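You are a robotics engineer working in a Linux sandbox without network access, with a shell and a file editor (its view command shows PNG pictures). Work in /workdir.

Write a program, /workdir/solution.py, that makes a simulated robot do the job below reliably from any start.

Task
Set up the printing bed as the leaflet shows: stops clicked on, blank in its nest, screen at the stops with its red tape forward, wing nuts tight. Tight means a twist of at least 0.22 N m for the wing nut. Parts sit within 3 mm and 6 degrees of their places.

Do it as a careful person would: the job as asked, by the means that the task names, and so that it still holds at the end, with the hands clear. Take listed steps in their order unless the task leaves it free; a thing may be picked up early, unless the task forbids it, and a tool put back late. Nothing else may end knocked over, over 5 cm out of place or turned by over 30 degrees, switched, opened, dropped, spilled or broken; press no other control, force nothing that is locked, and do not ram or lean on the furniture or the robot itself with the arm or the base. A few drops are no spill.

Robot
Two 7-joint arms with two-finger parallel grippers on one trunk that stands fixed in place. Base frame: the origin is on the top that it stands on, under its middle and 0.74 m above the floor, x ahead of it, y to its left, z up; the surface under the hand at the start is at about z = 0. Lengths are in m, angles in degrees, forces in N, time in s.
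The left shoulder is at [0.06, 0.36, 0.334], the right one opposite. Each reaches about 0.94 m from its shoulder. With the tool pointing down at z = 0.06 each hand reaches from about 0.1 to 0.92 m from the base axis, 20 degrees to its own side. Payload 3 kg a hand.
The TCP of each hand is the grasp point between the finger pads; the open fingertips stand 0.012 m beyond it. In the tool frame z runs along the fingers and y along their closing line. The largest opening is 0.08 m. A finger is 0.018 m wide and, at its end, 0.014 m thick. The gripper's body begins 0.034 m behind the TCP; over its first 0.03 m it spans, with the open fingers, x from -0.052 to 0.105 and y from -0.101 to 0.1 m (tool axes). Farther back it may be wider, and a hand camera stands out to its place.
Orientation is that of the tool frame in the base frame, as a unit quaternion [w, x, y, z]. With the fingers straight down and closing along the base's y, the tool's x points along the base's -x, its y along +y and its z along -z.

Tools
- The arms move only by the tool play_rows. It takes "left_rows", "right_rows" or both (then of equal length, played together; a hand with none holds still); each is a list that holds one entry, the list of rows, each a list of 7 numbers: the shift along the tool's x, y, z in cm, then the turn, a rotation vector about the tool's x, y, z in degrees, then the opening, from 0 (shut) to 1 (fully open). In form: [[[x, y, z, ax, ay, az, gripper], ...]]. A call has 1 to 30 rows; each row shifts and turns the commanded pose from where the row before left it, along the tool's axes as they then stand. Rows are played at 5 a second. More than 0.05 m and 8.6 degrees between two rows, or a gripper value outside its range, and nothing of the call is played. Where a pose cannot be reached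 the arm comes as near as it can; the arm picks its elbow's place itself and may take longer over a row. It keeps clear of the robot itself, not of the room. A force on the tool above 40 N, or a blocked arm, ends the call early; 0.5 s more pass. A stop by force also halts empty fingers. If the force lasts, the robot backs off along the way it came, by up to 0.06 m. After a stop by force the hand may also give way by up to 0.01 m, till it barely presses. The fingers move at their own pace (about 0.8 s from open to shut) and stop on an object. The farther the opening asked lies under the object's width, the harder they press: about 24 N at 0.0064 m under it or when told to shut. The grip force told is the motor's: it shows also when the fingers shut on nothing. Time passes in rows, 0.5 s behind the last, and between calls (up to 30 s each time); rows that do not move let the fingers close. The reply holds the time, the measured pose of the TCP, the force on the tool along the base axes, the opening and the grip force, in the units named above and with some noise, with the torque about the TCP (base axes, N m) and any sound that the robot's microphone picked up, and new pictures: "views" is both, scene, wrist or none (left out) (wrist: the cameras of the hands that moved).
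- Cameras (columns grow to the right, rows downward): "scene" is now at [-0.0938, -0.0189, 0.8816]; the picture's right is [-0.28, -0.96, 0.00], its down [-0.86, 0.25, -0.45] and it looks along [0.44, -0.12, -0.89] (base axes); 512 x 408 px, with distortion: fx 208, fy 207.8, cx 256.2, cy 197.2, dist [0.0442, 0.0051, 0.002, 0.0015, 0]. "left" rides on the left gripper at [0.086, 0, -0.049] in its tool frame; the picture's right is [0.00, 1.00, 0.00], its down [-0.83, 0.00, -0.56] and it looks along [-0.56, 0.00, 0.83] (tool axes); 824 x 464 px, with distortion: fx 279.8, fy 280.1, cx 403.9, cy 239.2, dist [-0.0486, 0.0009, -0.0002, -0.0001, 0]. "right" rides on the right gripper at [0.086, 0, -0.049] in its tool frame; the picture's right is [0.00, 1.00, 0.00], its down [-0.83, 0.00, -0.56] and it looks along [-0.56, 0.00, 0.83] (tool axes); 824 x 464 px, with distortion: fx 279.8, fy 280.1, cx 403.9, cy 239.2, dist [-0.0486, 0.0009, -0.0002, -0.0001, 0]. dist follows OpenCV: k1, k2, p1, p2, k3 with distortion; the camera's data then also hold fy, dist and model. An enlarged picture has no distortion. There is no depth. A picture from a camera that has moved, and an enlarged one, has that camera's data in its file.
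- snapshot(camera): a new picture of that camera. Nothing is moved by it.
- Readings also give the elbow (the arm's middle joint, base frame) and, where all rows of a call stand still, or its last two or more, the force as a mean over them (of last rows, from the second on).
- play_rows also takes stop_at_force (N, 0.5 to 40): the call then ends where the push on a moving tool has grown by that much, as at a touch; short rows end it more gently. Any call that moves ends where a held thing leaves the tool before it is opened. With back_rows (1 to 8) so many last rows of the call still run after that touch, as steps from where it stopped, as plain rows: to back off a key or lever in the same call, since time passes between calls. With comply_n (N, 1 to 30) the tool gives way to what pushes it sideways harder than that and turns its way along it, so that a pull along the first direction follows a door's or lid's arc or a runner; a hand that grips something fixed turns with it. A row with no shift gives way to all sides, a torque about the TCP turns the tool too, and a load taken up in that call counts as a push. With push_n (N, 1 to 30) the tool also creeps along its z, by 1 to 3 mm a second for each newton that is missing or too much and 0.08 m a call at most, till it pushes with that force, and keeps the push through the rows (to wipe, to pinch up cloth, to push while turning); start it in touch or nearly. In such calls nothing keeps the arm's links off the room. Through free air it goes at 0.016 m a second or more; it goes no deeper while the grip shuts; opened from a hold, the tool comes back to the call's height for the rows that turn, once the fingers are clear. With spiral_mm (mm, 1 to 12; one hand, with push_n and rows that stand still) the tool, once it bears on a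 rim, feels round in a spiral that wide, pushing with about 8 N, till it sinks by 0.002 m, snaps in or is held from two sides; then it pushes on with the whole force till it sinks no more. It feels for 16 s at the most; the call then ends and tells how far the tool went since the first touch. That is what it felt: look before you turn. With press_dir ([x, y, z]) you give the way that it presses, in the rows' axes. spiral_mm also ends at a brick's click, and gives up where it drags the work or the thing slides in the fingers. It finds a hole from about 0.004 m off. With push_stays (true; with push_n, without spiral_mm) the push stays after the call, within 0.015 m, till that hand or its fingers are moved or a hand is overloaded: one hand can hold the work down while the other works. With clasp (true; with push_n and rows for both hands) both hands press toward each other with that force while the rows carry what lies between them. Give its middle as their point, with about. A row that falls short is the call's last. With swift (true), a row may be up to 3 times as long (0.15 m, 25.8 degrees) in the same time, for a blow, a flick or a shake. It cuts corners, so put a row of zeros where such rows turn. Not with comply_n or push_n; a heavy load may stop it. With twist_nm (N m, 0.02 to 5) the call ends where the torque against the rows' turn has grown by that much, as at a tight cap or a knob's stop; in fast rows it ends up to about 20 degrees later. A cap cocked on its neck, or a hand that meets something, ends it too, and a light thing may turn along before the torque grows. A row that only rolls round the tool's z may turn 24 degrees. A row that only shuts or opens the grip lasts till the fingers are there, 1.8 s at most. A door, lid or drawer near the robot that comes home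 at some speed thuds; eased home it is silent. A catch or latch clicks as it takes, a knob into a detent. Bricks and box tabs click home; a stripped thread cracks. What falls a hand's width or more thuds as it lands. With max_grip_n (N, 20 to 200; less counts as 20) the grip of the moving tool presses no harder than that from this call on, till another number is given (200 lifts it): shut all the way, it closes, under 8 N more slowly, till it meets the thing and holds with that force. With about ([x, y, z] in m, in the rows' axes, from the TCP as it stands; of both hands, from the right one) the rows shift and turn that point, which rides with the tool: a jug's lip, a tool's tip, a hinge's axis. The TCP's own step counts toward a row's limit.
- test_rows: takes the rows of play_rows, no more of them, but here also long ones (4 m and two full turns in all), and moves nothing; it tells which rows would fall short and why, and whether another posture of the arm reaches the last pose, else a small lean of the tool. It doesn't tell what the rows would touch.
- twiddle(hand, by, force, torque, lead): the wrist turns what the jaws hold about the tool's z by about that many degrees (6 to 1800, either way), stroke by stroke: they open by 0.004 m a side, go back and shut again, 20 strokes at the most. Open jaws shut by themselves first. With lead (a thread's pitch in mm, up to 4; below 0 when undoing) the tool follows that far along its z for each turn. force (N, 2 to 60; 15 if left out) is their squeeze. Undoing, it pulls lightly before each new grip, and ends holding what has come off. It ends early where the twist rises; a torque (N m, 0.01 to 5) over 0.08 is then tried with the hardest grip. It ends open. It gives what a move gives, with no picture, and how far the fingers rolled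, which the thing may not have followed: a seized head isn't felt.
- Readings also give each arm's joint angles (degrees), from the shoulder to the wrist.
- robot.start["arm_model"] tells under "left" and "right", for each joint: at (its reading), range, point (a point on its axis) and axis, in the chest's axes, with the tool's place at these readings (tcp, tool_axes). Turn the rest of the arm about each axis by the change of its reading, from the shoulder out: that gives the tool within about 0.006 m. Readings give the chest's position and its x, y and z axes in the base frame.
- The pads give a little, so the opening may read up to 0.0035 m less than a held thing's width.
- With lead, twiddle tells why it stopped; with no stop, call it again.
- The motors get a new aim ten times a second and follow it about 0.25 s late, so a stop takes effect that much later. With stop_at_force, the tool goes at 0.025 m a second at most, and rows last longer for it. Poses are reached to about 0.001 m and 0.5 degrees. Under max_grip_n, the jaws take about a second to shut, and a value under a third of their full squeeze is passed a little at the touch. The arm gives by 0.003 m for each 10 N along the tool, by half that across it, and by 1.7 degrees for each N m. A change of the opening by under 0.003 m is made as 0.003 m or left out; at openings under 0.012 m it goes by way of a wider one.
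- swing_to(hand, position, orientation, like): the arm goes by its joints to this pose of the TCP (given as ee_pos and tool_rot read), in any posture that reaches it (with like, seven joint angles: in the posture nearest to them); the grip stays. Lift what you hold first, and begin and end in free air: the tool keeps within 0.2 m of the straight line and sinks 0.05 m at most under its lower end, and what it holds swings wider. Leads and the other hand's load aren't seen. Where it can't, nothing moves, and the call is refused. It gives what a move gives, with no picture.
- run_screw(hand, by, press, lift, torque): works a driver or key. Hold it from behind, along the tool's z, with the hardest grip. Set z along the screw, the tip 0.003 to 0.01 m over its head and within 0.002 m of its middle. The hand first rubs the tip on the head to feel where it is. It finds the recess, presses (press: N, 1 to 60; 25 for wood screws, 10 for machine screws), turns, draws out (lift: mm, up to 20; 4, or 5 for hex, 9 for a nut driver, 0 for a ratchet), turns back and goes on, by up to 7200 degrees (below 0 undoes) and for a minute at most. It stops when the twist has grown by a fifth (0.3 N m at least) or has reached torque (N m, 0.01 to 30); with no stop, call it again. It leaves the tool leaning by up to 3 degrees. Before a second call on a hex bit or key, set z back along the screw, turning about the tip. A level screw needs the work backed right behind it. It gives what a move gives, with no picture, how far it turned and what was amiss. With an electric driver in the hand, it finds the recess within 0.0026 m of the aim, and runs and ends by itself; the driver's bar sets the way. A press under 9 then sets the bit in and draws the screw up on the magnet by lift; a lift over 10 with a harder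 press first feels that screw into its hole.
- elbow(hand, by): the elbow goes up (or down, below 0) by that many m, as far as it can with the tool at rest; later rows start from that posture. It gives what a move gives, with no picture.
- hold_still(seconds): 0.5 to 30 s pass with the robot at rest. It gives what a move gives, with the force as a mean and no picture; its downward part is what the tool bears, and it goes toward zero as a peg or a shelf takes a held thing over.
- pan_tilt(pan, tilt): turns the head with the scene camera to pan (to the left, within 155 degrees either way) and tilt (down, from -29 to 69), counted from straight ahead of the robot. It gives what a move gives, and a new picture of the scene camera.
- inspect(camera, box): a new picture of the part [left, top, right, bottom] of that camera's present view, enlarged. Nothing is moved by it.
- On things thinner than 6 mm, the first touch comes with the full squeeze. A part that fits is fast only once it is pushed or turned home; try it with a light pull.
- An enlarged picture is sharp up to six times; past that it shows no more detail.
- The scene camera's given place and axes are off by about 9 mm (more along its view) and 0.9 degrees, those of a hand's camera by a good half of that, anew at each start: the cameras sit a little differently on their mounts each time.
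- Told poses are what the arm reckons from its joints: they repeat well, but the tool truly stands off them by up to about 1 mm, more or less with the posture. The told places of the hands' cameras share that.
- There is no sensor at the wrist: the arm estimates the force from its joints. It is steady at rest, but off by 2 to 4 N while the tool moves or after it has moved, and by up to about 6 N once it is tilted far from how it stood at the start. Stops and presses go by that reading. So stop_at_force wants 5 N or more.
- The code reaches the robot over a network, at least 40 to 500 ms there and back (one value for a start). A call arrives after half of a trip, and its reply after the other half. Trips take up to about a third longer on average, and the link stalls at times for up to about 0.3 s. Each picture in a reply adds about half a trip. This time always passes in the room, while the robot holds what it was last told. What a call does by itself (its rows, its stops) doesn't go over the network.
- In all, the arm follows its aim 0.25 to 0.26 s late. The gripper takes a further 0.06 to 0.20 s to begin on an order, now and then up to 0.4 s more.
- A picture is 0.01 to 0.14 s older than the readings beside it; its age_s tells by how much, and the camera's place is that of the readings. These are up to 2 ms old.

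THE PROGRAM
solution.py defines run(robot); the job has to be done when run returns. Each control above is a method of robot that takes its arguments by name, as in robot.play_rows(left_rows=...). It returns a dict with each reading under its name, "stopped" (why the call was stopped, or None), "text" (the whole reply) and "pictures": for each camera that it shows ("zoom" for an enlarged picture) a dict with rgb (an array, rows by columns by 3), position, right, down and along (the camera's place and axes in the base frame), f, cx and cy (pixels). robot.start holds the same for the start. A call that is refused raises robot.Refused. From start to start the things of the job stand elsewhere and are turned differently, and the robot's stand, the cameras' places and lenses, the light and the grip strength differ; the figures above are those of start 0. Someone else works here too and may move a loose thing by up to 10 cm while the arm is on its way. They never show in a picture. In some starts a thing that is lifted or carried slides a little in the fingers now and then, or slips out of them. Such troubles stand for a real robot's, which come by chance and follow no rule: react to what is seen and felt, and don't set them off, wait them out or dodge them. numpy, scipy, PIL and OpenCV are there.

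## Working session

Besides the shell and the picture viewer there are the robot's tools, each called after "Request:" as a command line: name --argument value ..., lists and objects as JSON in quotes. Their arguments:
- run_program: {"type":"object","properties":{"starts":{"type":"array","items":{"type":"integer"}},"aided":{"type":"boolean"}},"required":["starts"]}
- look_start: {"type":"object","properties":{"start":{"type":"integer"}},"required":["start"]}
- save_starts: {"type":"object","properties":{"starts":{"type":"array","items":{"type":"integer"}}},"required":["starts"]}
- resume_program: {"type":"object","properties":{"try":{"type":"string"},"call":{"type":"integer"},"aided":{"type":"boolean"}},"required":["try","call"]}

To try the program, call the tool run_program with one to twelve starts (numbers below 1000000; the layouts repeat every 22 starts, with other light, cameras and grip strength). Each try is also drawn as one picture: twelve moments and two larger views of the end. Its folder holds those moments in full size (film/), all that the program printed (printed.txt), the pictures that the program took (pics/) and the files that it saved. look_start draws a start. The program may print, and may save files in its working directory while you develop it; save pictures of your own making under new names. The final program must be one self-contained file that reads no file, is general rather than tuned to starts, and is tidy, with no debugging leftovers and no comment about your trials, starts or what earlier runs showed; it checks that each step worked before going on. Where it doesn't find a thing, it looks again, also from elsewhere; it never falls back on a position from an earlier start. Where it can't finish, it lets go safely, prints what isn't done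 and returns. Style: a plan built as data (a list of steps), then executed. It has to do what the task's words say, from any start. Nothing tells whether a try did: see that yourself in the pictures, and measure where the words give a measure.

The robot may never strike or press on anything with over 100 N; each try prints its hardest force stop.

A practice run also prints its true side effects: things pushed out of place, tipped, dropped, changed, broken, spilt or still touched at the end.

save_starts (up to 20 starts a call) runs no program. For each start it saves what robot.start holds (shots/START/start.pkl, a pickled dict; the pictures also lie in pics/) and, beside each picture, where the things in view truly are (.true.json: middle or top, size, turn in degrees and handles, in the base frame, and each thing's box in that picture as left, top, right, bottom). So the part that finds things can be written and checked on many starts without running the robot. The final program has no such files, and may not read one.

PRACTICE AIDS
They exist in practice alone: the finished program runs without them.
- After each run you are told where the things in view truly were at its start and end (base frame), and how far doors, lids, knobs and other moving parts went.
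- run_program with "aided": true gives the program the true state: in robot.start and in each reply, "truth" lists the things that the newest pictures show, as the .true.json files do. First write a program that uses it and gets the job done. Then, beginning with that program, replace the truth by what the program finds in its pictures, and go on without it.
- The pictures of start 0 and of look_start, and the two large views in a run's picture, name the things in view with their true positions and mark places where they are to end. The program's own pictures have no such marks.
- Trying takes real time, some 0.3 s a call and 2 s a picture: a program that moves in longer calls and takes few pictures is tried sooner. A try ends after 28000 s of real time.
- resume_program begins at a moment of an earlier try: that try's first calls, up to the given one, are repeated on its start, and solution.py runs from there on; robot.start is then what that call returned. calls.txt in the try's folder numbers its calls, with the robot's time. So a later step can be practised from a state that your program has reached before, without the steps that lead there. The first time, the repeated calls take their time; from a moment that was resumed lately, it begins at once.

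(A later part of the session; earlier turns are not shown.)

```bash
cd /workdir && cat src/40_arm.py src/50_plan.py
```

```text
# ---------------------------------------------------------------- the arms

class Trouble(Exception):
    """Something did not go as planned; the step is to be taken up afresh."""


class GiveUp(Exception):
    """The job cannot be finished."""


class Chain:
    """An arm's kinematics, for many postures at once."""

    def __init__(self, model, chest):
        self.zero = np.radians(model["at"])
        self.low, self.high = np.radians(model["range"]).T
        self.points = moved(chest, model["point"])
        self.axes = np.array(model["axis"]) @ chest[:3, :3].T
        self.axes /= np.linalg.norm(self.axes, axis=1, keepdims=True)
        self.tool = shift(*moved(chest, model["tcp"]))
        self.tool[:3, :3] = Rotation.from_matrix(chest[:3, :3] @ np.array(model["tool_axes"]).T).as_matrix()

    def forward(self, joints):
        pose = np.tile(np.eye(4), (len(joints), 1, 1))
        points, axes = [], []
        for k, (point, axis) in enumerate(zip(self.points, self.axes)):
            points.append(pose[:, :3, :3] @ point + pose[:, :3, 3])
            axes.append(pose[:, :3, :3] @ axis)
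            angle, cross = (joints[:, k] - self.zero[k])[:, None, None], np.cross(np.eye(3), axis)
            link = np.tile(np.eye(4), (len(joints), 1, 1))
            link[:, :3, :3] += np.sin(angle) * cross + (1 - np.cos(angle)) * (cross @ cross)
            link[:, :3, 3] = point - link[:, :3, :3] @ point
            pose = pose @ link
        return pose @ self.tool, np.stack(points, 1), np.stack(axes, 1)

    def solve(self, goals, joints, rounds, pull=0.0):
        """Postures near the given ones that reach the goals, and which of them do."""
        margin = np.radians(3)
        for k in range(rounds + 1):
            tool, points, axes = self.forward(joints)
            twist = Rotation.from_matrix(goals[:, :3, :3] @ tool[:, :3, :3].transpose(0, 2, 1)).as_rotvec()
            error = np.c_[goals[:, :3, 3] - tool[:, :3, 3], 0.3 * twist]
            if k == rounds:
                return joints, np.linalg.norm(error, axis=1) < 1.5 * MM
            rates = np.concatenate([np.cross(axes, tool[:, None, :3, 3] - points), 0.3 * axes], 2)
            wish = -joints * [0, 0, 1, 0, 1, 0, 0] * pull * (k < rounds - 5)
            error -= np.einsum("nji,nj->ni", rates, wish)
            gains = np.linalg.solve(rates.transpose(0, 2, 1) @ rates + 4e-4 * np.eye(6), error[..., None])
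            step = wish + (rates @ gains)[..., 0]
            step *= np.minimum(1, 0.5 / (np.abs(step).max(1, keepdims=True) + 1e-9))
            joints = np.clip(joints + step, self.low + margin, self.high - margin)

    def rolled(self, goals, joints):
        """The postures with the last joint alone turned toward the goals."""
        tool, _, axes = self.forward(joints)
        twist = Rotation.from_matrix(goals[:, :3, :3] @ tool[:, :3, :3].transpose(0, 2, 1)).as_rotvec()
        return joints + (twist * axes[:, 6]).sum(1)[:, None] * np.eye(7)[6]

    def seeds(self, goals):
        """Postures to begin from for each goal: elbow up or out to either side, wrist wound either way or flipped."""
        reach = goals[:, :3, 3] - 0.2 * goals[:, :3, 2] - self.points[0]
        heading = np.degrees(np.arctan2(reach[:, 1], reach[:, 0])) * self.axes[0, 2]
        arms = [[-0.7 * swivel, lean, swivel, 135, 0.5 * swivel, 55]
                for swivel, lean in ((0, 0), (-35, 0), (35, 0), (-75, 30), (75, 30), (-75, -50), (75, -50))]
        arms += [[-40 * side, 0, 65 * side, 160, 150 * side, -20] for side in SIDES]
        kinds = np.array([[*joints, roll] for joints in arms for roll in (-150, -45, 60)])
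        return np.radians(kinds + heading[:, None, None] * np.eye(7)[0])

    def strain(self, joints):
        """A cost for joints near their ends, for twisted links and for a tightly folded elbow."""
        room = np.minimum(joints - self.low, self.high - joints)
        twisted = 0.25 * (joints[:, [2, 4]] ** 2).sum(1) + 4 * (np.abs(joints[:, 4]) > np.radians(105))
        folded = 2 * np.exp((np.degrees(joints[:, 3]) - 160) / 5)
        return 3 * np.exp(-room / np.radians(8)).sum(1) + twisted + folded

    def balls(self, joints):
        """Centres and radii of balls that cover the arm: the first seven its pedestal."""
        tool, points, axes = self.forward(joints)
        shoulder, upper, elbow, wrist, flange = (points[:, k] for k in (0, 2, 3, 4, 6))
        fore = axes[:, 4] * np.sign(((wrist - elbow) * axes[:, 4]).sum(1))[:, None]
        along = tool[:, :3, 2]
        balls = [(shoulder - [0, 0, drop], r) for drop, r in ((0.3, 0.08), (0.23, 0.07), (0.15, 0.065), (0.07, 0.07))]
        balls += [(shoulder + axes[:, 1] * side, 0.065) for side in (-0.065, 0, 0.065)]
        balls += [(shoulder + (upper - shoulder) * k, 0.062) for k in (0.35, 0.65, 0.95)]
        balls += [(elbow + axes[:, 3] * side, 0.065) for side in (-0.05, 0.05)]
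        balls += [(wrist - fore * back, 0.068) for back in (0.3, 0.2, 0.1)]
        balls += [(wrist, 0.075), (flange - along * 0.13, 0.055), (flange - along * 0.04, 0.06)]
        return np.stack([b for b, _ in balls], 1), np.array([r for _, r in balls])


class Arm:
    """`pose` is where the tool was last read, `aim` where it was last sent."""

    def __init__(self, robot, name):
        start = robot.start
        self.robot, self.name, self.heard = robot, name, ""
        chest = shift(*start["chest position"])
        chest[:3, :3] = np.array(start["chest axes"]).T
        self.chain = Chain(start["arm_model"][name], chest)
        self.read(start)
        self.aim, self.opening = self.pose, self.width
        self.lens = start["pictures"][name]
        self.mount, self.fix = inverse(self.pose) @ told_pose(self.lens), np.eye(4)
        self.home = tool_at((0.38, self.chain.points[0, 1], 0.6), 0, 20)
        seed = self.chain.seeds(self.home[None])[:, 1]
        self.home_joints = self.chain.solve(self.home[None], seed, 40, pull=0.05)[0][0]

    def read(self, reply):
        w, x, y, z = reply[f"{self.name}_tool_rot"]
        self.pose = shift(*reply[f"{self.name}_ee_pos"])
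        self.pose[:3, :3] = Rotation.from_quat([x, y, z, w]).as_matrix()
        self.joints = np.radians(reply[f"{self.name}_joint angles"])
        self.width = reply[f"{self.name}_gripper_width"]
        self.force, self.twist = np.array(reply[f"{self.name}_wrist_force"]), reply[f"{self.name}_wrist_torque"][2]
        self.heard += "".join(line for line in reply["text"].splitlines() if line.startswith("heard"))
        return reply

    def row(self, step=np.eye(4), opening=None):
        values = step_of(step)
        opening = self.opening if opening is None else opening
        return [*(values[:3] * 100).tolist(), *np.degrees(values[3:]).tolist(), float(np.clip(opening / 0.08, 0, 1))]

    def line(self, start, goal, stride=0.04, degrees=8.0):
        """Rows that lead straight from one pose to another."""
        distance, angle = apart(start, goal)
        count = max(1, int(np.ceil(max(distance / stride, angle / degrees))))
        whole = step_of(inverse(start) @ goal)
        poses = [nudge(whole * k / count) for k in range(count + 1)]
        return [self.row(inverse(a) @ b) for a, b in zip(poses, poses[1:])]

    def roll(self, degrees, lead=0.0):
        """Rows that turn the tool about its z, and follow a thread with this lead."""
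        count = int(abs(degrees) / 22) + 1
        return [self.row(shift(z=lead * degrees / 360 / count) @ turn(Z, degrees / count))] * count

    def follow(self, reply, aim):
        """Takes in the reply to a move toward this aim."""
        self.read(reply)
        self.aim = self.pose if reply["stopped"] else aim
        if "left the tool" in (reply["stopped"] or ""):
            raise Trouble(f"the {self.name} hand has lost its hold")
        return reply

    def play(self, rows, **options):
        for k in range(0, len(rows), 30):
            aim = self.aim
            for row in rows[k:k + 30]:
                aim = aim @ nudge(np.r_[np.array(row[:3]) / 100, np.radians(row[3:6])])
            reply = self.robot.play_rows(**{f"{self.name}_rows": [rows[k:k + 30]]}, views="none", **options)
            if self.follow(reply, aim)["stopped"]:
                break
        return reply

    def move(self, goal, stride=0.04, **options):
        return self.play(self.line(self.aim, goal, stride), **options)

    def creep(self, goal, **options):
        """A short move that allows for how far the tool stands off its aim."""
        return self.move(goal @ inverse(self.pose) @ self.aim, 0.01, **options)

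    def reach(self, goal, stride=0.04):
        """A move that has to arrive."""
        self.move(goal, stride)
        distance, angle = apart(self.pose, goal)
        if distance > 4 * MM or angle > 3:
            self.aim = self.pose
            raise Trouble(f"the {self.name} hand was held up")

    def ease(self, goal):
        """A move in small steps that ends where the tool falls behind; returns whether it got there."""
        way = (goal - self.aim)[:3, 3]
        way /= np.linalg.norm(way) + 1e-9
        for row in self.line(self.aim, goal, 2 * MM):
            if self.play([row])["stopped"] or (self.aim - self.pose)[:3, 3] @ way > 2 * MM:
                return False
        return True

    def skim(self, height):
        """Sinks toward this height, and lifts off again whatever the fingertips have come to bear on."""
        bias = (self.aim - self.pose)[2, 3]
        self.move(raised(self.aim, height - self.pose[2, 3]), 0.6 * MM)
        self.move(raised(self.aim, (self.pose - self.aim)[2, 3] + bias + 0.5 * MM))

    def feel(self):
        """Feels round for the way down under a part that bears on a rim, and pushes the part in lightly."""
        self.play([self.row()] * 2, push_n=8, spiral_mm=3, press_dir=(-self.aim[2, :3]).tolist())
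        self.aim = self.pose

    def let_go(self, opening):
        """Takes any push or pull off the part, then opens the jaws."""
        self.move(raised(self.aim, (self.pose - self.aim)[2, 3]), 2 * MM)
        self.grip(opening)

    def grip(self, opening):
        self.opening = opening
        return self.play([self.row()] * 2)

    def rest(self, seconds=0.5):
        return self.read(self.robot.hold_still(seconds=seconds))

    def reaches(self, poses):
        rows = [self.row(inverse(a) @ b) for a, b in zip([self.aim, *poses], poses)]
        return "short" not in self.robot.test_rows(**{f"{self.name}_rows": [rows]})["text"]

    def swing(self, goal, joints):
        """One swing by the joints; returns whether the robot took it on."""
        x, y, z, w = Rotation.from_matrix(goal[:3, :3]).as_quat().tolist()
        try:
            reply = self.robot.swing_to(hand=self.name, position=goal[:3, 3].tolist(), orientation=[w, x, y, z],
                                        like=np.degrees(joints).tolist())
        except self.robot.Refused:
            return False
        if self.follow(reply, goal)["stopped"]:
            raise Trouble(f"the {self.name} arm was stopped on its way")
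        return True

    def glide(self, start, end, goal=None):
        """Goes from one posture to another, in swings so short that the robot picks no way round of its own."""
        tools = self.chain.forward(np.linspace(start, end, 13))[0]
        goal, points = tools[-1] if goal is None else goal, tools[:, :3, 3]
        stray = np.linalg.norm(points - np.linspace(points[0], points[-1], 13), axis=1).max()
        sink = points[[0, -1], 2].min() - points[:, 2].min()
        if stray < 0.15 and sink < 0.04 and self.swing(goal, end):
            return
        if np.abs(end - start).max() < np.radians(20):
            return self.reach(goal)
        self.glide(start, (start + end) / 2)
        self.glide((start + end) / 2, end, goal)

    def facing(self, point, distance, yaw, pitch):
        """The tool's pose in which the camera looks at the point from about this distance."""
        tool = tool_at((0, 0, 0), yaw, pitch)
        camera = tool @ self.mount
        tool = shift(*point - distance * camera[:3, 2] - camera[:3, 3]) @ tool
        return raised(tool, max(0, 0.17 - tool[2, 3]))

    def view(self, picture):
        """The picture with the tool's pose at its taking; the fingers hide what is behind them."""
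        view = View(picture, self.fix)
        view.tool = view.told @ inverse(self.mount)
        view.blockers = [(Shape(hand_shape(max(self.width - 2 * MM, 0)).solids[:6]), view.tool)]
        return view

    def look(self):
        return self.view(self.robot.snapshot(camera=self.name)["pictures"][self.name])

    def look_at(self, points):
        """An enlarged picture of these points."""
        lens = View(self.lens)
        pixels = lens.pixels(moved(inverse(self.pose @ self.mount @ self.fix), points))
        low, high = np.clip(pixels.min(0) - 10, 0, lens.size), np.clip(pixels.max(0) + 10, 0, lens.size)
        span = max(*((high - low) / lens.size), 1 / 5) * lens.size
        if span[0] > 0.8 * lens.size[0]:
            return self.look()
        corner = np.clip((low + high - span) / 2, 0, lens.size - span)
        frame = np.r_[corner, corner + span].astype(int).tolist()
        return self.view(self.robot.inspect(camera=self.name, box=frame)["pictures"]["zoom"])


# ---------------------------------------------------------------- choosing postures

MAST = np.array([[-0.005, 0, z] for z in np.arange(0.02, 0.9, 0.06)])
PILLARS = np.array([[0.06, 0.36, 0.101], [0.06, -0.36, 0.101], [-0.005, 0, 0.036]])  # x, y, radius kept clear


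class Room:
    """All that the hands and arms have to keep clear of: the bench, boxes round known bodies, and the rest."""

    def __init__(self, bodies, land=None):
        self.land = land
        backs, halves = [inverse(shift(z=-0.5))], [[3, 3, 0.5]]
        for shape, pose in bodies + ([(land.walls, np.eye(4))] if land else []):
            for solid in shape.solids:
                low, high = solid.corners.min(0), solid.corners.max(0)
                backs.append(inverse(pose @ shift(*(low + high) / 2)))
                halves.append((high - low) / 2)
        self.backs, self.halves = np.array(backs), np.array(halves)

    def gaps(self, points):
        """Each point's distance from the nearest thing."""
        low, high = points.reshape(-1, 3).min(0), points.reshape(-1, 3).max(0)
        near = self.to_boxes((low + high) / 2, slice(None)) < np.linalg.norm(high - low) / 2 + 0.15
        near[0] = True
        gaps = self.to_boxes(points, near).min(-1)
        return np.minimum(gaps, self.land.gaps(points)) if self.land else gaps

    def to_boxes(self, points, chosen):
        backs = self.backs[chosen]
        local = points @ backs[:, :3, :3].reshape(-1, 3).T + backs[:, :3, 3].ravel()
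        beyond = np.abs(local.reshape(*points.shape[:-1], -1, 3)) - self.halves[chosen]
        return np.linalg.norm(np.maximum(beyond, 0), axis=-1) + np.minimum(beyond.max(-1), 0)


def skin(solids, spacing):
    """Points on the faces of these solids' bounding boxes."""
    points = []
    for solid in solids:
        low, high = solid.corners.min(0), solid.corners.max(0)
        grid = np.array(list(itertools.product(*(np.linspace(a, b, int((b - a) / spacing) + 2)
                                                 for a, b in zip(low, high)))))
        points.append(grid[(np.isclose(grid, low) | np.isclose(grid, high)).any(1)])
    return np.vstack(points)


@functools.lru_cache(maxsize=None)
def hand_skin(opening):
    solids = hand_shape(opening).solids
    return skin(solids[:4], 6 * MM), skin(solids[4:], 14 * MM)


def crowding(gaps, least, fade):
    """A cost that grows as the gaps close, and is endless under the least one."""
    return np.where(gaps < least, np.inf, np.exp(-np.maximum(gaps - least, 0) / fade))


def carried(poses, points):
    return points @ poses[:, :3, :3].transpose(0, 2, 1) + poses[:, None, :3, 3]


def to_pillars(points):
    return (np.linalg.norm(points[..., None, :2] - PILLARS[:, :2], axis=-1) - PILLARS[:, 2]).min()


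def hand_cost(room, pose, opening):
    """How near the hand comes to things and the robot; the fingertips may all but touch what they stand over."""
    fingers, body = (moved(pose, points) for points in hand_skin(opening))
    to_robot = min(to_pillars(pose[:3, 3]) - 25 * MM, to_pillars(fingers), to_pillars(body))
    fingers[:, 2] = np.maximum(fingers[:, 2] + 0.5 * MM, fingers[:, 2].min() + 0.8 * MM)
    return float(2 * crowding(room.gaps(fingers).min(), 0.3 * MM, 3 * MM)
                 + 3 * crowding(room.gaps(body).min(), 3 * MM, 8 * MM)
                 + 5 * crowding(to_robot, -1 * MM, 6 * MM))


def arm_gaps(arm, other, room, joints):
    """How far these postures stay beyond a safe distance from the rest of the robot, the arm itself and the room."""
    centres, radii = arm.chain.balls(joints)
    tool = arm.chain.forward(joints)[0]
    hand = carried(tool, np.array([[0, -75, -65], [0, 0, -65], [0, 75, -65], [90, 0, -68], [0, 0, -5]]) * MM)
    parts, sizes = np.concatenate([centres[:, 7:], hand], 1), np.r_[radii[7:], 0.04, 0.045, 0.04, 0.03, 0.025]
    far_centres, far_radii = other.chain.balls(other.home_joints[None])
    fixed = np.vstack([far_centres[0], MAST, moved(other.home, [0, 0, -0.05])])
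    fixed_sizes = np.r_[far_radii[:7], far_radii[7:] + 0.03, np.full(len(MAST), 0.045), 0.14]
    to_robot = np.linalg.norm(parts[:, :, None] - fixed, axis=3) - sizes[:, None] - fixed_sizes
    to_self = np.linalg.norm(parts[:, 8:, None] - centres[:, None, :9], axis=3) - sizes[8:, None] - radii[:9]
    to_room = room.gaps(centres[:, 7:]) - radii[7:] - np.r_[[0.04] * 6, [0.01] * 5]
    return np.c_[to_robot.min((1, 2)), to_self.min((1, 2)), to_room.min(1)]


def arm_cost(arm, other, room, joints):
    return arm.chain.strain(joints) + 3 * crowding(arm_gaps(arm, other, room, joints), 0, 0.015).sum(1)


def postures(arm, other, room, paths):
    """For each path of poses, the cost of the best way to follow it and the posture to begin in."""
    seeds = arm.chain.seeds(paths[:, -1])
    count = seeds.shape[1]
    goals = np.repeat(paths, count, 0)
    joints, fine = arm.chain.solve(goals[:, -1], seeds.reshape(-1, 7), 25, pull=0.02)
    cost = np.where(fine, 0.0, np.inf)
    for k in reversed(range(paths.shape[1])):
        live = np.flatnonzero(np.isfinite(cost))
        if len(live):
            joints[live], fine = arm.chain.solve(goals[live, k], arm.chain.rolled(goals[live, k], joints[live]), 6)
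            here = np.where(fine, arm_cost(arm, other, room, joints[live]), np.inf)
            cost[live] = np.maximum(cost[live], here)
    cost = (cost + 0.05 * np.abs(joints - arm.joints).max(1)).reshape(-1, count)
    return cost.min(1), joints.reshape(-1, count, 7)[np.arange(len(paths)), cost.argmin(1)]


def route(arm, other, room, end, load):
    """The postures to pass from the present one to the end, so that the arm, the hand and the load stay clear."""
    tips = np.array([[0, y, 12] for y in range(-54, 55, 18)]) * MM
    points = np.vstack([hand_skin(0.08)[1][::5], tips, *load])

    def gaps(joints):
        to_room = room.gaps(carried(arm.chain.forward(joints)[0], points)).min() / 2 - 0.022
        return np.r_[arm_gaps(arm, other, room, joints).min(0), to_room]

    def shortfall(stops):
        return max((least - gaps(np.linspace(a, b, 30))).max() for a, b in zip(stops, stops[1:]))

    ends = np.array([arm.joints, end])
    least, highs = np.minimum(gaps(ends), 0) - 1 * MM, arm.chain.forward(ends)[0]
    highs[:, 2, 3] = np.maximum(highs[:, 2, 3], 0.4)
    (up, over), home = arm.chain.solve(highs, ends, 15)[0], arm.home_joints
    aside = (home + ends.sum(0)) / 3 + np.random.default_rng(0).normal(0, 0.5, (60, 7))
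    vias = [[], [up], [over], [home], [up, over], [up, home], [home, over], [up, home, over]]
    vias += [[joints] for joints in np.clip(aside, arm.chain.low + 0.1, arm.chain.high - 0.1)]
    routes = [[arm.joints, *via, end] for via in vias]
    best = next((stops for stops in routes if shortfall(stops) <= 0), None) or min(routes, key=shortfall)
    if shortfall(best) > 0.012:
        raise Trouble(f"the {arm.name} arm finds no clear way")
    return best
```

```bash
cd /workdir && cat src/60_crew.py
```

```text
# ---------------------------------------------------------------- moving about and keeping track

def hover(pose, height=0.14):
    """Above a pose, and a little back along the fingers if these lean."""
    back = Z - 0.5 * pose[:3, 2]
    return shift(*back / back[2] * height) @ pose


def approach(pose, gap=0.04):
    """The way to a pose from free air."""
    return [hover(raised(pose, gap), 0.1), raised(pose, gap), pose]


def around(point, radius):
    return point[0] - radius, point[0] + radius, point[1] - radius, point[1] + radius


class Bench:
    """The two arms and what is known of the bench."""

    def __init__(self, robot):
        self.arms = [Arm(robot, "left"), Arm(robot, "right")]
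        self.skilled = []
        self.bed, self.built, self.land = None, BED, None
        self.loose, self.mounted, self.fixed = [], [], []
        self.overviews, self.met, self.shunned, self.hunches = [], [], [], []

    def other(self, arm):
        return self.arms[arm is self.arms[0]]

    def parts(self, but=()):
        bed = [] if self.bed is None else [(self.built, self.bed)]
        return bed + [(thing.kind.shape, thing.pose) for thing in self.loose if thing not in but]

    def bodies(self, but=()):
        return self.parts(but) + self.fixed

    def room(self, but=()):
        return Room(self.bodies(but), self.land)

    def rate(self, arm, paths, openings, but=()):
        """The cost of each path, which begins in free air, and the posture to begin it in."""
        room, paths = self.room(but), np.array(paths)
        cost = np.array([max(hand_cost(room, pose, opening) for pose in path[min(1, len(path) - 1):])
                         for path, opening in zip(paths, np.broadcast_to(openings, len(paths)))])
        joints, live = np.zeros((len(paths), 7)), np.isfinite(cost)
        if live.any():
            strain, joints[live] = postures(arm, self.other(arm), room, paths[live])
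            cost[live] += strain
        failures = np.array([sum(hand is arm and np.all(np.less(apart(pose, path[-1]), (0.02, 12)))
                                 for hand, pose in self.shunned) for path in paths])
        return cost + np.where(failures > 2, np.inf, 4 * failures), joints

    def best_path(self, paths, opening, but=(), arms=None):
        """The cost, the first posture, the path and the arm of the best way to follow one of the paths."""
        rated = [(*entry, arm) for arm in arms or self.skilled
                 for entry in zip(*self.rate(arm, paths, opening, but), paths)]
        return min(rated, key=operator.itemgetter(0))

    def rise(self, arm):
        """Straight up out of the work, then on into free air."""
        missing = 0.17 - arm.aim[2, 3]
        if missing > 0.02:
            first = raised(arm.aim, min(0.04, missing / 2))
            arm.play(arm.line(arm.aim, first, 0.02) + arm.line(first, hover(first, 0.17 - first[2, 3])))

    def go(self, arm, pose, joints, load=()):
        """Out of the work, and through free air to a pose."""
        self.rise(arm)
        stops = route(arm, self.other(arm), self.room(), joints, load)
        for start, end in zip(stops, stops[1:]):
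            arm.glide(start, end, pose if end is stops[-1] else None)

    def park(self, arm):
        if apart(arm.aim, arm.home)[0] > 0.01:
            self.go(arm, arm.home, arm.home_joints)

    def travel(self, arm, pose, joints, load=()):
        self.park(self.other(arm))
        self.go(arm, pose, joints, load)

    def come_over(self, arm, path, joints, load=()):
        """To the beginning of a path, making sure that the rest of it is in reach."""
        self.shunned.append((arm, path[-1]))
        self.travel(arm, path[0], joints, load)
        if not arm.reaches(path[1:]):
            raise Trouble(f"the {arm.name} hand would fall short")
        self.shunned.pop()

    def visit(self, arms, poses):
        """Takes whichever arm suits best to the pose that suits it best; returns that arm or None."""
        cost, joints, (pose,), arm = self.best_path([[pose] for pose in poses], 0.08, arms=arms)
        try:
            if np.isfinite(cost):
                self.travel(arm, pose, joints)
                arm.rest()
                return arm
        except Trouble:
            pass
        return None

    # ---- the bed

    def spot_bed(self, view, area):
        for _, point, yaw in sightings(view, BEDS, area, 0.3)[:3]:
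            guess = flat(point[0], point[1], yaw) @ at(0, -12, 0)
            fit = Fit([view], self.built, guess, reaches=(16, 12, 8, 5, 3, 2))
            if fit.quality > BEDS.sure:
                self.bed = fit.pose
                return True
        return False

    def find_bed(self):
        area = (0.05, 0.75, -1.0, 1.0)
        for arm in self.arms:
            self.park(arm)
        if any(self.spot_bed(arm.look(), area) for arm in self.arms):
            return
        for y in (0, 0.45, -0.45):
            arm = self.visit(self.arms, [tool_at((0.36, y, 0.45), 0, 20)])
            if arm and self.spot_bed(arm.look(), area):
                return
        raise Trouble("the bed is not to be seen")

    def learn_camera(self, arm):
        """Looks at the bed from several sides, to learn how the camera truly sits on this hand."""
        views, mounts, middle = [], [], moved(self.bed, [0, 0.012, 0.03])
        for yaw, pitch, distance in ((0, 34, 0.27), (-70, -8, 0.24), (0, -8, 0.22), (70, -8, 0.24), (170, 20, 0.22)):
            if self.visit([arm], [arm.facing(middle, distance, yaw + swerve, pitch) for swerve in (0, -25, 25)]):
                views.append(arm.look())
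                mounts.append(step_of(inverse(arm.pose @ arm.mount) @ views[-1].told))
        if len(views) >= 2:
            bed, fix, quality = calibrate(views, self.bed, 1.5 * MM if self.skilled else 20 * MM)
            if quality > 0.45:
                arm.mount, arm.fix = arm.mount @ nudge(np.mean(mounts, 0)), fix
                self.bed = flat(*bed[:2, 3], yaw_of(bed))
                self.skilled.append(arm)

    def refit_bed(self, views, others=()):
        """The bed's pose as these views show it, for it is loose; as last seen, if the other bodies hide it."""
        others, spread = [*others, *self.bodies()[1:]], np.array([0.01, 0.01, 0.001, 0.004, 0.004, 0.1])
        fits = [Fit(views, self.built, self.bed, spread, reaches, others=others)
                for reaches in ((4, 2.5, 1.2, 0.7), (10, 6, 4, 2.5, 1.2, 0.7))]
        fit = max(fits, key=QUALITY)
        if min(fit.bared, fits[0].bared) < 0.07:
            return self.bed
        if fit.quality < 0.3:
            return None
        self.bed = flat(*fit.pose[:2, 3], yaw_of(fit.pose))
        return fit.pose

    # ---- the loose parts

    def supports(self, view, kind, point, yaw):
        """Frames on the known surfaces that would bear a thing which shows at the point."""
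        room, eye, frames = Room(self.bodies()), view.pose[:3, 3], []
        feet = np.array([[a * kind.patch[0], b * kind.patch[1], 0] for a in (0, -1, 1) for b in (0, -1, 1)]) * MM
        for level in (0, BLOCK, PLATE, PLATE + 5, PADS + 1, RAIL + 0.5, RAIL + 10.7):
            x, y, _ = eye + (point - eye) * (eye[2] - (level + kind.patch[2]) * MM) / (eye[2] - point[2])
            frame = flat(x, y, yaw, level * MM)
            under, over = room.gaps(moved(frame, [feet - 1 * MM * Z, feet + 2 * MM * Z]))
            if ((under < 0.6 * MM) & (over > 0)).any() or kind is BLANKS and level == BLOCK:
                frames.append(frame)
        return [frame for frame in frames if to_pillars(frame[:3, 3]) > -5 * MM]

    def close_look(self, arm, thing):
        size = np.hypot(*thing.kind.patch[:2]) * MM + 12 * MM
        return arm.look_at(np.vstack([moved(thing.base, circle(0, 0, 0, size, 8)), thing.corners]))

    def spares(self, kind):
        return [thing for thing in self.loose if thing.kind is kind]

    def places(self, kind):
        """Where the known parts of this kind are, loose or on the bed."""
        return ([thing.pose for thing in self.spares(kind)]
                + [self.bed @ seat for other, seat in self.mounted if other is kind])

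    def is_known(self, kind, frame):
        return any(np.linalg.norm((pose - frame)[:2, 3]) < 15 * MM for pose in self.places(kind))

    def is_phantom(self, thing):
        """Whether it would lie within the bed or, being white, be a piece of the leaflet."""
        if thing.kind is BLANKS and self.land and self.land.gaps(thing.base[None, :3, 3] + 0.04 * Z)[0] < 0:
            return True
        return self.built.holds(moved(inverse(self.bed), thing.corners), 1.5 * MM).mean() > 0.1

    def scan(self, arm, kinds, area, least):
        """Adds the parts of these kinds that the arm's camera shows in the area."""
        view = arm.look()
        for kind in kinds:
            for _, point, yaw in sightings(view, kind, area, least, self.parts()[least < 0.4:])[:6]:
                frames = self.supports(view, kind, point, yaw)
                if len(self.places(kind)) == kind.number or not frames or self.is_known(kind, frames[0]):
                    continue
                close = self.close_look(arm, Thing(kind, kind.lies[0], frames[0]))
                thing = recognise(close, kind, frames, self.bodies())
                if self.is_phantom(thing) or self.is_known(kind, thing.frame):
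                    continue
                if thing.quality > (kind.sure if least > 0.1 else SURE):
                    self.loose.append(thing)
                    self.met.append((kind.shape, thing.pose))
                elif thing.quality > 0.2:
                    self.hunches.append(thing)
        return view

    def lookouts(self, wide):
        """Poses that overlook the bench round the bed."""
        middle = self.bed[1, 3]
        stands = [(0.35, middle + side, 0.38, 0) for side in (0.28, 0, -0.3)]
        if wide:
            stands += [(0.3, middle + side, 0.3, yaw)
                       for side, yaw in ((0.2, 180), (-0.25, 180), (-0.5, 0), (0.42, 0))]
        return [[tool_at(stand[:3], stand[3] + swerve, 22) for swerve in (0, -20, 20)] for stand in stands]

    def search_area(self):
        return 0.0, 0.72, self.bed[1, 3] - 0.66, self.bed[1, 3] + 0.62

    def survey(self):
        for _ in range(3):
            if not self.skilled:
                self.find_bed()
                for arm in sorted(self.arms, key=lambda arm: abs(arm.home[1, 3] - self.bed[1, 3])):
                    self.learn_camera(arm)
        if not self.skilled:
            raise GiveUp("neither camera shows the bed well")
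        self.met.append((BED, self.bed))
        for poses in self.lookouts(wide=False):
            arm = self.visit(self.skilled, poses)
            if arm:
                self.overviews.append(self.scan(arm, PARTS, self.search_area(), 0.5))
        self.land = Land(self.overviews, self.met)

    def searches(self, kind, near):
        """Poses to look from, the area to look over, and how choosy to be; hunches get a look from right above."""
        for least, wide in ((0.5, False), (0.2, True), (0.07, True)):
            for poses in sorted(self.lookouts(wide), key=lambda poses: abs(poses[0][1, 3] - near[1])):
                yield poses, self.search_area(), least
            points = []
            for hunch in sorted(self.hunches, key=QUALITY, reverse=True):
                if hunch.kind is kind and all(np.linalg.norm(hunch.pose[:3, 3] - point) > 0.03 for point in points):
                    points.append(hunch.pose[:3, 3])
            for point in points[:3]:
                poses = [self.skilled[0].facing(point, 0.25, yaw, 30) for yaw in ROUND]
                yield poses, around(point, 0.04 + max(kind.patch) * MM), min(least, 0.2)
            self.hunches = []

    def seek(self, kind, near):
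        """Looks for one more part of this kind, first round the given point."""
        known = len(self.spares(kind))
        for poses, area, least in self.searches(kind, near):
            arm = self.visit(self.skilled, poses)
            if arm:
                self.scan(arm, [kind], area, least)
            if len(self.spares(kind)) > known:
                break
        self.land, self.hunches = Land(self.overviews, self.met), []
```

```bash
cd /workdir && cat src/70_hands.py
```

```text
# ---------------------------------------------------------------- picking up and putting down

class Way(NamedTuple):
    cost: float
    arm: Arm
    thing: Thing
    grasp: Grasp
    joints: np.ndarray


class Load:
    """A part in a hand; `pose` is its pose in the tool's frame, and `meant` the one that the grasp was to give."""

    def __init__(self, arm, thing, grasp):
        self.arm, self.kind, self.lie, self.grasp = arm, thing.kind, thing.lie, grasp
        self.pose, self.meant = inverse(arm.pose) @ thing.pose, inverse(grasp.tool) @ thing.lie.pose
        self.use, self.setbacks, self.shows = grasp.use, 0, True

    @property
    def corners(self):
        return moved(self.pose, self.kind.shape.corners)

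    @property
    def tilt(self):
        """How far it has turned in the pads, about their closing line, in degrees."""
        return float(np.degrees(step_of(self.pose @ inverse(self.meant))[4]))

    def is_lost(self):
        return self.arm.width < 2 * MM


def way_in(step, bed, yaw, held):
    """The tool's poses that lead a held part into its seat."""
    return [bed @ at(*offset) @ step.seat @ turn(Z, yaw) @ inverse(held) for offset in step.way_in]


class Hands(Bench):
    """Takes the loose parts up, and sets them down where and as they can be taken better."""

    HIGH, LOW = 0.1, 0.035

    def __init__(self, robot):
        super().__init__(robot)
        self.load, self.detours, self.misses, self.headroom = None, 0, 0, self.HIGH

    def stoop(self, step):
        """Where no hand can come over a seat from high above, the hands are to come in low."""
        if self.headroom == self.LOW:
            raise GiveUp(f"no hand reaches the place of the {step.name}")
        self.headroom = self.LOW
        raise Trouble("the place cannot be reached from high above")

    def seatings(self, arm, step, helds, but=()):
        """For each pose in the hand and each turn of the seat: the cost, the first posture and the path.

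        The path begins where the part leaves the camera a view of the bed.
        """
        paths = []
        for held, yaw in itertools.product(helds, step.turns):
            poses = way_in(step, self.bed, yaw, held)
            aside = shift(*1.5 * (poses[0] @ held - poses[0])[:2, 3])
            above = hover(poses[0], self.headroom)
            paths.append([aside @ above, above, poses[0], raised(poses[-1], 1 * MM)])
        paths = np.array(paths)
        _, first, which = np.unique(paths.round(3).reshape(len(paths), -1) + 0.0, True, True, axis=0)
        cost, joints = self.rate(arm, paths[first], step.release * MM, but)
        shape = len(helds), len(step.turns)
        return cost[which].reshape(shape), joints[which].reshape(*shape, 7), paths.reshape(*shape, -1, 4, 4)

    def handicaps(self, step):
        """For each arm and grasp, what seating the part costs beyond the cheapest way."""
        lie = step.kind.lies[0]
        grasps = [grasp for grasp in lie.grasps if grasp.use == "fit"]
        helds = [inverse(grasp.tool) @ lie.pose for grasp in grasps]
        costs = {(arm, id(grasp)): cost for arm in self.skilled
                 for grasp, cost in zip(grasps, self.seatings(arm, step, helds, self.spares(step.kind))[0].min(1))}
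        least = min(costs.values())
        if not np.isfinite(least):
            self.stoop(step)
        return {key: cost - least for key, cost in costs.items()}

    def ways(self, pairs, handicaps, but=()):
        """The feasible ways to take a thing up by its grasp, with what it costs to bring it to its seat."""
        ways, onward = [], {"right": 2.0, "tip": 2.0, "shunt": 6.0 + 4 * self.detours}
        for arm in self.skilled if pairs else []:
            cost, joints = self.rate(arm, [approach(thing.frame @ grasp.tool) for thing, grasp in pairs],
                                     [grasp.gape for _, grasp in pairs], but)
            cost += [grasp.cost + (onward.get(grasp.use) or handicaps[arm, id(grasp)]) for _, grasp in pairs]
            ways += [Way(c, arm, *pair, j) for c, pair, j in zip(cost, pairs, joints) if np.isfinite(c)]
        return ways

    def fetch(self, step):
        """Takes up a part for this step; first one that lies astray on the bed, where it is in the way."""
        if len(self.places(step.kind)) < step.kind.number:
            self.seek(step.kind, self.bed[:3, 3])
        spares = self.spares(step.kind)
        if not spares:
            raise GiveUp(f"no {step.kind.name} is to be seen")
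        handicaps, astray = self.handicaps(step), [thing for thing in spares if thing.is_on_bed()]
        for things, grasps in itertools.product((astray, spares), (Thing.grasps, Thing.snatches)):
            ways = [way for thing in things
                    for way in self.ways([(thing, grasp) for grasp in grasps(thing)], handicaps, but=[thing])]
            if ways:
                return self.take(*min(ways, key=lambda way: way.cost)[1:])
        self.misses += 1
        if self.misses > 8:
            raise GiveUp(f"no hand can take the {step.kind.name} where it lies")
        return self.drag(spares[self.misses % len(spares)])

    def drag(self, thing):
        """Draws a part that no hand can take toward free room, with the shut fingertips pressed on it."""
        others, middle = self.bodies([thing]), thing.corners.mean(0)

        def freedom(pull):
            gaps = [leeway(Thing(thing.kind, thing.lie, shift(*share * pull) @ thing.frame), others)
                    for share in (0.2, 0.5, 1)]
            return np.minimum(gaps[-1], 0.03).mean() + 3 * min(np.min(gaps), 0)

        pulls = sorted((moved(turn(Z, yaw), 0.04 * X) for yaw in ROUND), key=freedom, reverse=True)
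        pull = shift(*pulls[self.misses // 2])
        top = moved(inverse(thing.frame), thing.corners)[:, 2].max()
        tools = [shift(*middle[:2], thing.frame[2, 3] + top) @ grasp.tool
                 for grasp in pinches(0, 0, 5, ROUND, (0, -25, 35), 0, 0, "shunt")]
        paths = [[*approach(tool), pull @ tool] for tool in tools]
        cost, joints, path, arm = self.best_path(paths, 0.0, [thing])
        if not np.isfinite(cost) or thing.kind is SCREENS:
            self.loose.remove(thing)
            raise Trouble(f"no hand reaches the {thing.kind.name} where it seems to lie")
        self.come_over(arm, path, joints)
        thing = self.locate(arm, thing, closely=False)
        arm.grip(0)
        arm.reach(path[1], 0.03)
        arm.creep(path[2], stop_at_force=12)
        arm.ease(raised(arm.aim, -10 * MM))
        arm.move(pull @ arm.aim, 2 * MM, push_n=7)
        arm.aim = arm.pose
        self.loose.remove(thing)
        self.rise(arm)
        arm.grip(0.08)
        self.scan(arm, [thing.kind], around(middle, 0.16), 0.2)

    def locate(self, arm, thing, closely):
        """The thing as it lies now; if that is not as it was, the plan is off."""
        kind, others = thing.kind, self.bodies([thing])
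        view = self.close_look(arm, thing)
        found = max((settle([view], thing, (*rough, 3, 2, 1.2, 0.7), others, give)
                     for rough in ((), (8, 5)) for give in (0, 0.5 * MM)), key=QUALITY)
        nearby = [at(x, y, 0) @ thing.base for x in (-4, 4) for y in (-4, 4)]
        for frames, enough in (([thing.base], SURE + 0.05 if closely else 1), (nearby, SURE + 0.05)):
            if found.quality < enough:
                rival = recognise(view, kind, frames, others)
                found = rival if rival.quality > found.quality + 0.05 else oriented(view, found, others)
        self.loose.remove(thing)
        if found.quality < SURE:
            self.rise(arm)
            count = len(self.loose)
            self.scan(arm, [kind], around(thing.frame[:3, 3], 0.16), 0.4)
            self.loose[count:] = [as_known(other, thing) for other in self.loose[count:]]
            raise Trouble(f"the {kind.name} is not where it was")
        found = as_known(found, thing)
        self.loose.append(found)
        distance, angle = apart(thing.frame, found.frame)
        if found.lie.grasps is not thing.lie.grasps or distance > 8 * MM or angle > 12:
            raise Trouble(f"the {kind.name} lies otherwise than it seemed")
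        return found

    def take(self, arm, thing, grasp, joints):
        self.come_over(arm, approach(thing.frame @ grasp.tool), joints)
        arm.grip(grasp.gape)
        thing = self.locate(arm, thing, closely=False)
        self.shunned.append((arm, thing.frame @ grasp.tool))
        arm.reach(raised(thing.frame @ grasp.tool, 0.04), 0.03)
        thing = self.locate(arm, thing, closely=True)
        goal = thing.frame @ grasp.tool
        arm.creep(raised(goal, 0.02))
        arm.creep(goal, stop_at_force=12)
        if apart(arm.pose, goal)[0] > 2.5 * MM:
            raise Trouble(f"the fingers met something on the way to the {thing.kind.name}")
        if grasp.dip:
            arm.skim(goal[2, 3] - grasp.dip)
        load = Load(arm, thing, grasp)
        if arm.grip(0)["stopped"]:
            arm.grip(0)
        least = min(8 * MM if grasp.use == "shunt" else np.inf, grasp.width - 4 * MM)
        if not least < arm.width < grasp.width + 2.5 * MM:
            arm.grip(grasp.gape)
            raise Trouble(f"the fingers did not close on the {thing.kind.name} as they should")
        if thing.is_on_bed() and not arm.ease(raised(arm.aim, 0.026)):
            arm.let_go(grasp.gape)
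            raise Trouble(f"the {thing.kind.name} is caught on the bed")
        self.shunned.pop()
        self.loose.remove(thing)
        self.load = load
        if thing.kind is BLANKS and abs(thing.base[2, 3] - BLOCK * MM) < 1 * MM:
            self.fixed.append((WOOD, thing.base))
        self.rise(arm)
        self.mind_load()

    def mind_load(self, view=None):
        """Sees how the part sits in the fingers; it may have slid in them or out of them."""
        load = self.load
        arm, shape = load.arm, load.kind.shape
        if load.is_lost():
            raise Trouble(f"the {load.kind.name} has slipped out of the fingers")
        view = view or arm.look_at(moved(arm.pose @ load.pose, shape.corners * 1.3))
        spread = np.array([0.003, 0.0003, 0.003, 0.02, 0.1, 0.1 if load.kind is NUTS else 0.02])

        def fitted(start, reaches):
            return Fit([view], shape, view.tool @ start, spread, reaches, view.tool, self.bodies())

        fit = fitted(load.pose, (3, 2, 1.2, 0.6, 0.4))
        if fit.quality < load.kind.sure + 0.1 or apart(fit.pose, view.tool @ load.pose)[0] > 2 * MM:
            slides = [at(x, 0, z) @ turn(Y, tilt) for x in (-5, 0, 5) for z in (0, 6) for tilt in (-15, 0, 15)]
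            hops = [load.pose @ hop for hop in load.kind.hops if abs((load.pose @ hop - load.pose)[1, 3]) < MM]
            starts = hops + [slide @ pose for slide in slides for pose in (hops if load.kind is NUTS else hops[:1])]
            start = max((fitted(start, (4, 2.5, 1.2)) for start in [*starts, load.meant]), key=QUALITY)
            fit = max(fit, fitted(inverse(view.tool) @ start.pose, (1.2, 0.6, 0.4)), key=QUALITY)
        load.shows = fit.quality > 0.3
        if load.shows:
            load.pose = inverse(view.tool) @ fit.pose
        doubtful = apart(load.pose, load.meant)[0] > 5 * MM and fit.quality < load.kind.sure + 0.1
        if load.use == "fit" and (doubtful or not load.shows or abs(load.tilt) > 12):
            load.use = "shunt"
            raise Trouble(f"the {load.kind.name} sits badly in the fingers")
        return fit.pose

    def free_spots(self, arm, radius):
        """Bare places on the bench within this arm's reach, some of them handy for it and some for the other."""
        points = ground((0.1, 0.66, self.bed[1, 3] - 0.6, self.bed[1, 3] + 0.6), 0.01, 4 * MM)
        space = 0.01 * ndimage.distance_transform_edt(np.pad(self.room().gaps(points) > 3.5 * MM, 1))[1:-1, 1:-1]
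        own, far = (np.linalg.norm((points - hand.chain.points[0])[..., :2], axis=2) for hand in (arm, self.other(arm)))
        merit = 3 * np.minimum(space - radius, 0.09) - 0.3 * np.linalg.norm(points - self.bed[:3, 3], axis=2)
        merit[(space < radius + 0.025) | (points[..., 0] < 0.2) | (np.minimum(own, far) < 0.24) | (own > 0.8)] = -np.inf
        spots = []
        for spread in [own, np.maximum(own, far)] * 4:
            if np.isfinite(merit.max()):
                best = np.unravel_index((merit - np.abs(spread - 0.42)).argmax(), merit.shape)
                spots.append(points[best] * [1, 1, 0])
                merit[np.linalg.norm(points - spots[-1], axis=2) < 0.07] = -np.inf
        return spots

    def landing(self, spot, yaw):
        """The tool's pose that sets the load down on the spot, and the thing that then rests there."""
        load = self.load
        lie = {"right": load.kind.lies[0], "tip": STOP_ON_SIDE}.get(load.use, load.lie)
        tool = tool_at((0, 0, 0), yaw, np.clip(load.grasp.pitch - load.tilt, -30, 45)) @ turn(X, load.grasp.roll)
        lowest = min(moved(tool, load.corners)[:, 2].min(), moved(tool, hand_skin(0.0)[0])[:, 2].min() - 0.8 * MM)
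        middle = moved(tool, load.corners.mean(0))
        tool = shift(*spot[:2] - middle[:2], 0.2 * MM - lowest) @ tool
        spins = ROUND if load.use == "tip" else [0]
        frame = max((tool @ load.pose @ turn(Z, spin) @ inverse(lie.pose) for spin in spins), key=lambda f: f[2, 2])
        return tool, Thing(load.kind, lie, flat(*frame[:2, 3], yaw_of(frame)))

    def put_down(self, step):
        """Sets the load down, upright if it was taken for that, where it can best be taken again."""
        load = self.load
        arm, gape = load.arm, load.grasp.gape
        radius = np.hypot(*load.kind.patch[:2]) * MM
        choices = [(spot, yaw) for spot in self.free_spots(arm, radius) for yaw in ROUND]
        if not choices:
            raise Trouble("there is no room on the bench")
        tools, things = zip(*(self.landing(*choice) for choice in choices))
        cost, joints = self.rate(arm, [approach(tool) for tool in tools], gape)
        best = (np.argsort(cost.reshape(-1, len(ROUND)))[:, :4] + np.arange(0, len(cost), len(ROUND))[:, None]).ravel()
        pairs = [(things[k], grasp) for k in best for grasp in things[k].grasps()
                 if grasp.use != "shunt" and np.isfinite(cost[k])]
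        ways = self.ways(pairs, self.handicaps(step))
        onward = [min([20] + [way.cost for way in ways if way.thing is things[k]]) for k in best]
        chosen = best[np.argmin(cost[best] + onward)]
        if not np.isfinite(cost[chosen]):
            raise Trouble("no bare place is in reach")
        self.come_over(arm, approach(tools[chosen]), joints[chosen], load.corners)
        arm.rest()
        if load.setbacks < 6:
            self.check_bare(arm, choices[chosen][0], radius + 0.02)
        overhang = np.clip(1.5 * radius, 0.035, 0.1)  # how far it may hang down if it does not show in the fingers
        arm.reach(raised(tools[chosen], 0.035 if load.shows else overhang), 0.03)
        self.mind_load()
        tool, thing = self.landing(*choices[chosen])
        arm.creep(raised(tool, 0.008 if load.shows else overhang))
        arm.ease(raised(arm.aim, tool[2, 3] - arm.pose[2, 3]))
        arm.let_go(gape)
        self.load, self.detours = None, self.detours + 1
        self.loose.append(thing)
        self.rise(arm)

    def check_bare(self, arm, spot, radius):
        view, corners = arm.look(), self.load.corners / MM
        held = Shape([box(*np.c_[corners.min(0) - 8, corners.max(0) + 8].ravel()), box(*[-30, 30] * 3)])
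        points = ground(around(spot, radius), CELL, 0)
        tone, shown = from_above(view, points, self.bodies())
        shown &= ~view.blocked(points.reshape(-1, 3), [(held, view.tool)]).reshape(shown.shape)
        strange = ndimage.binary_opening(shown & (evidence("bench", tone) < 0.1), np.ones((4, 4), bool))
        if strange.any():
            self.fixed.append((PATCH, shift(*points[strange].mean(0))))
            raise Trouble("something lies on the chosen place")
```

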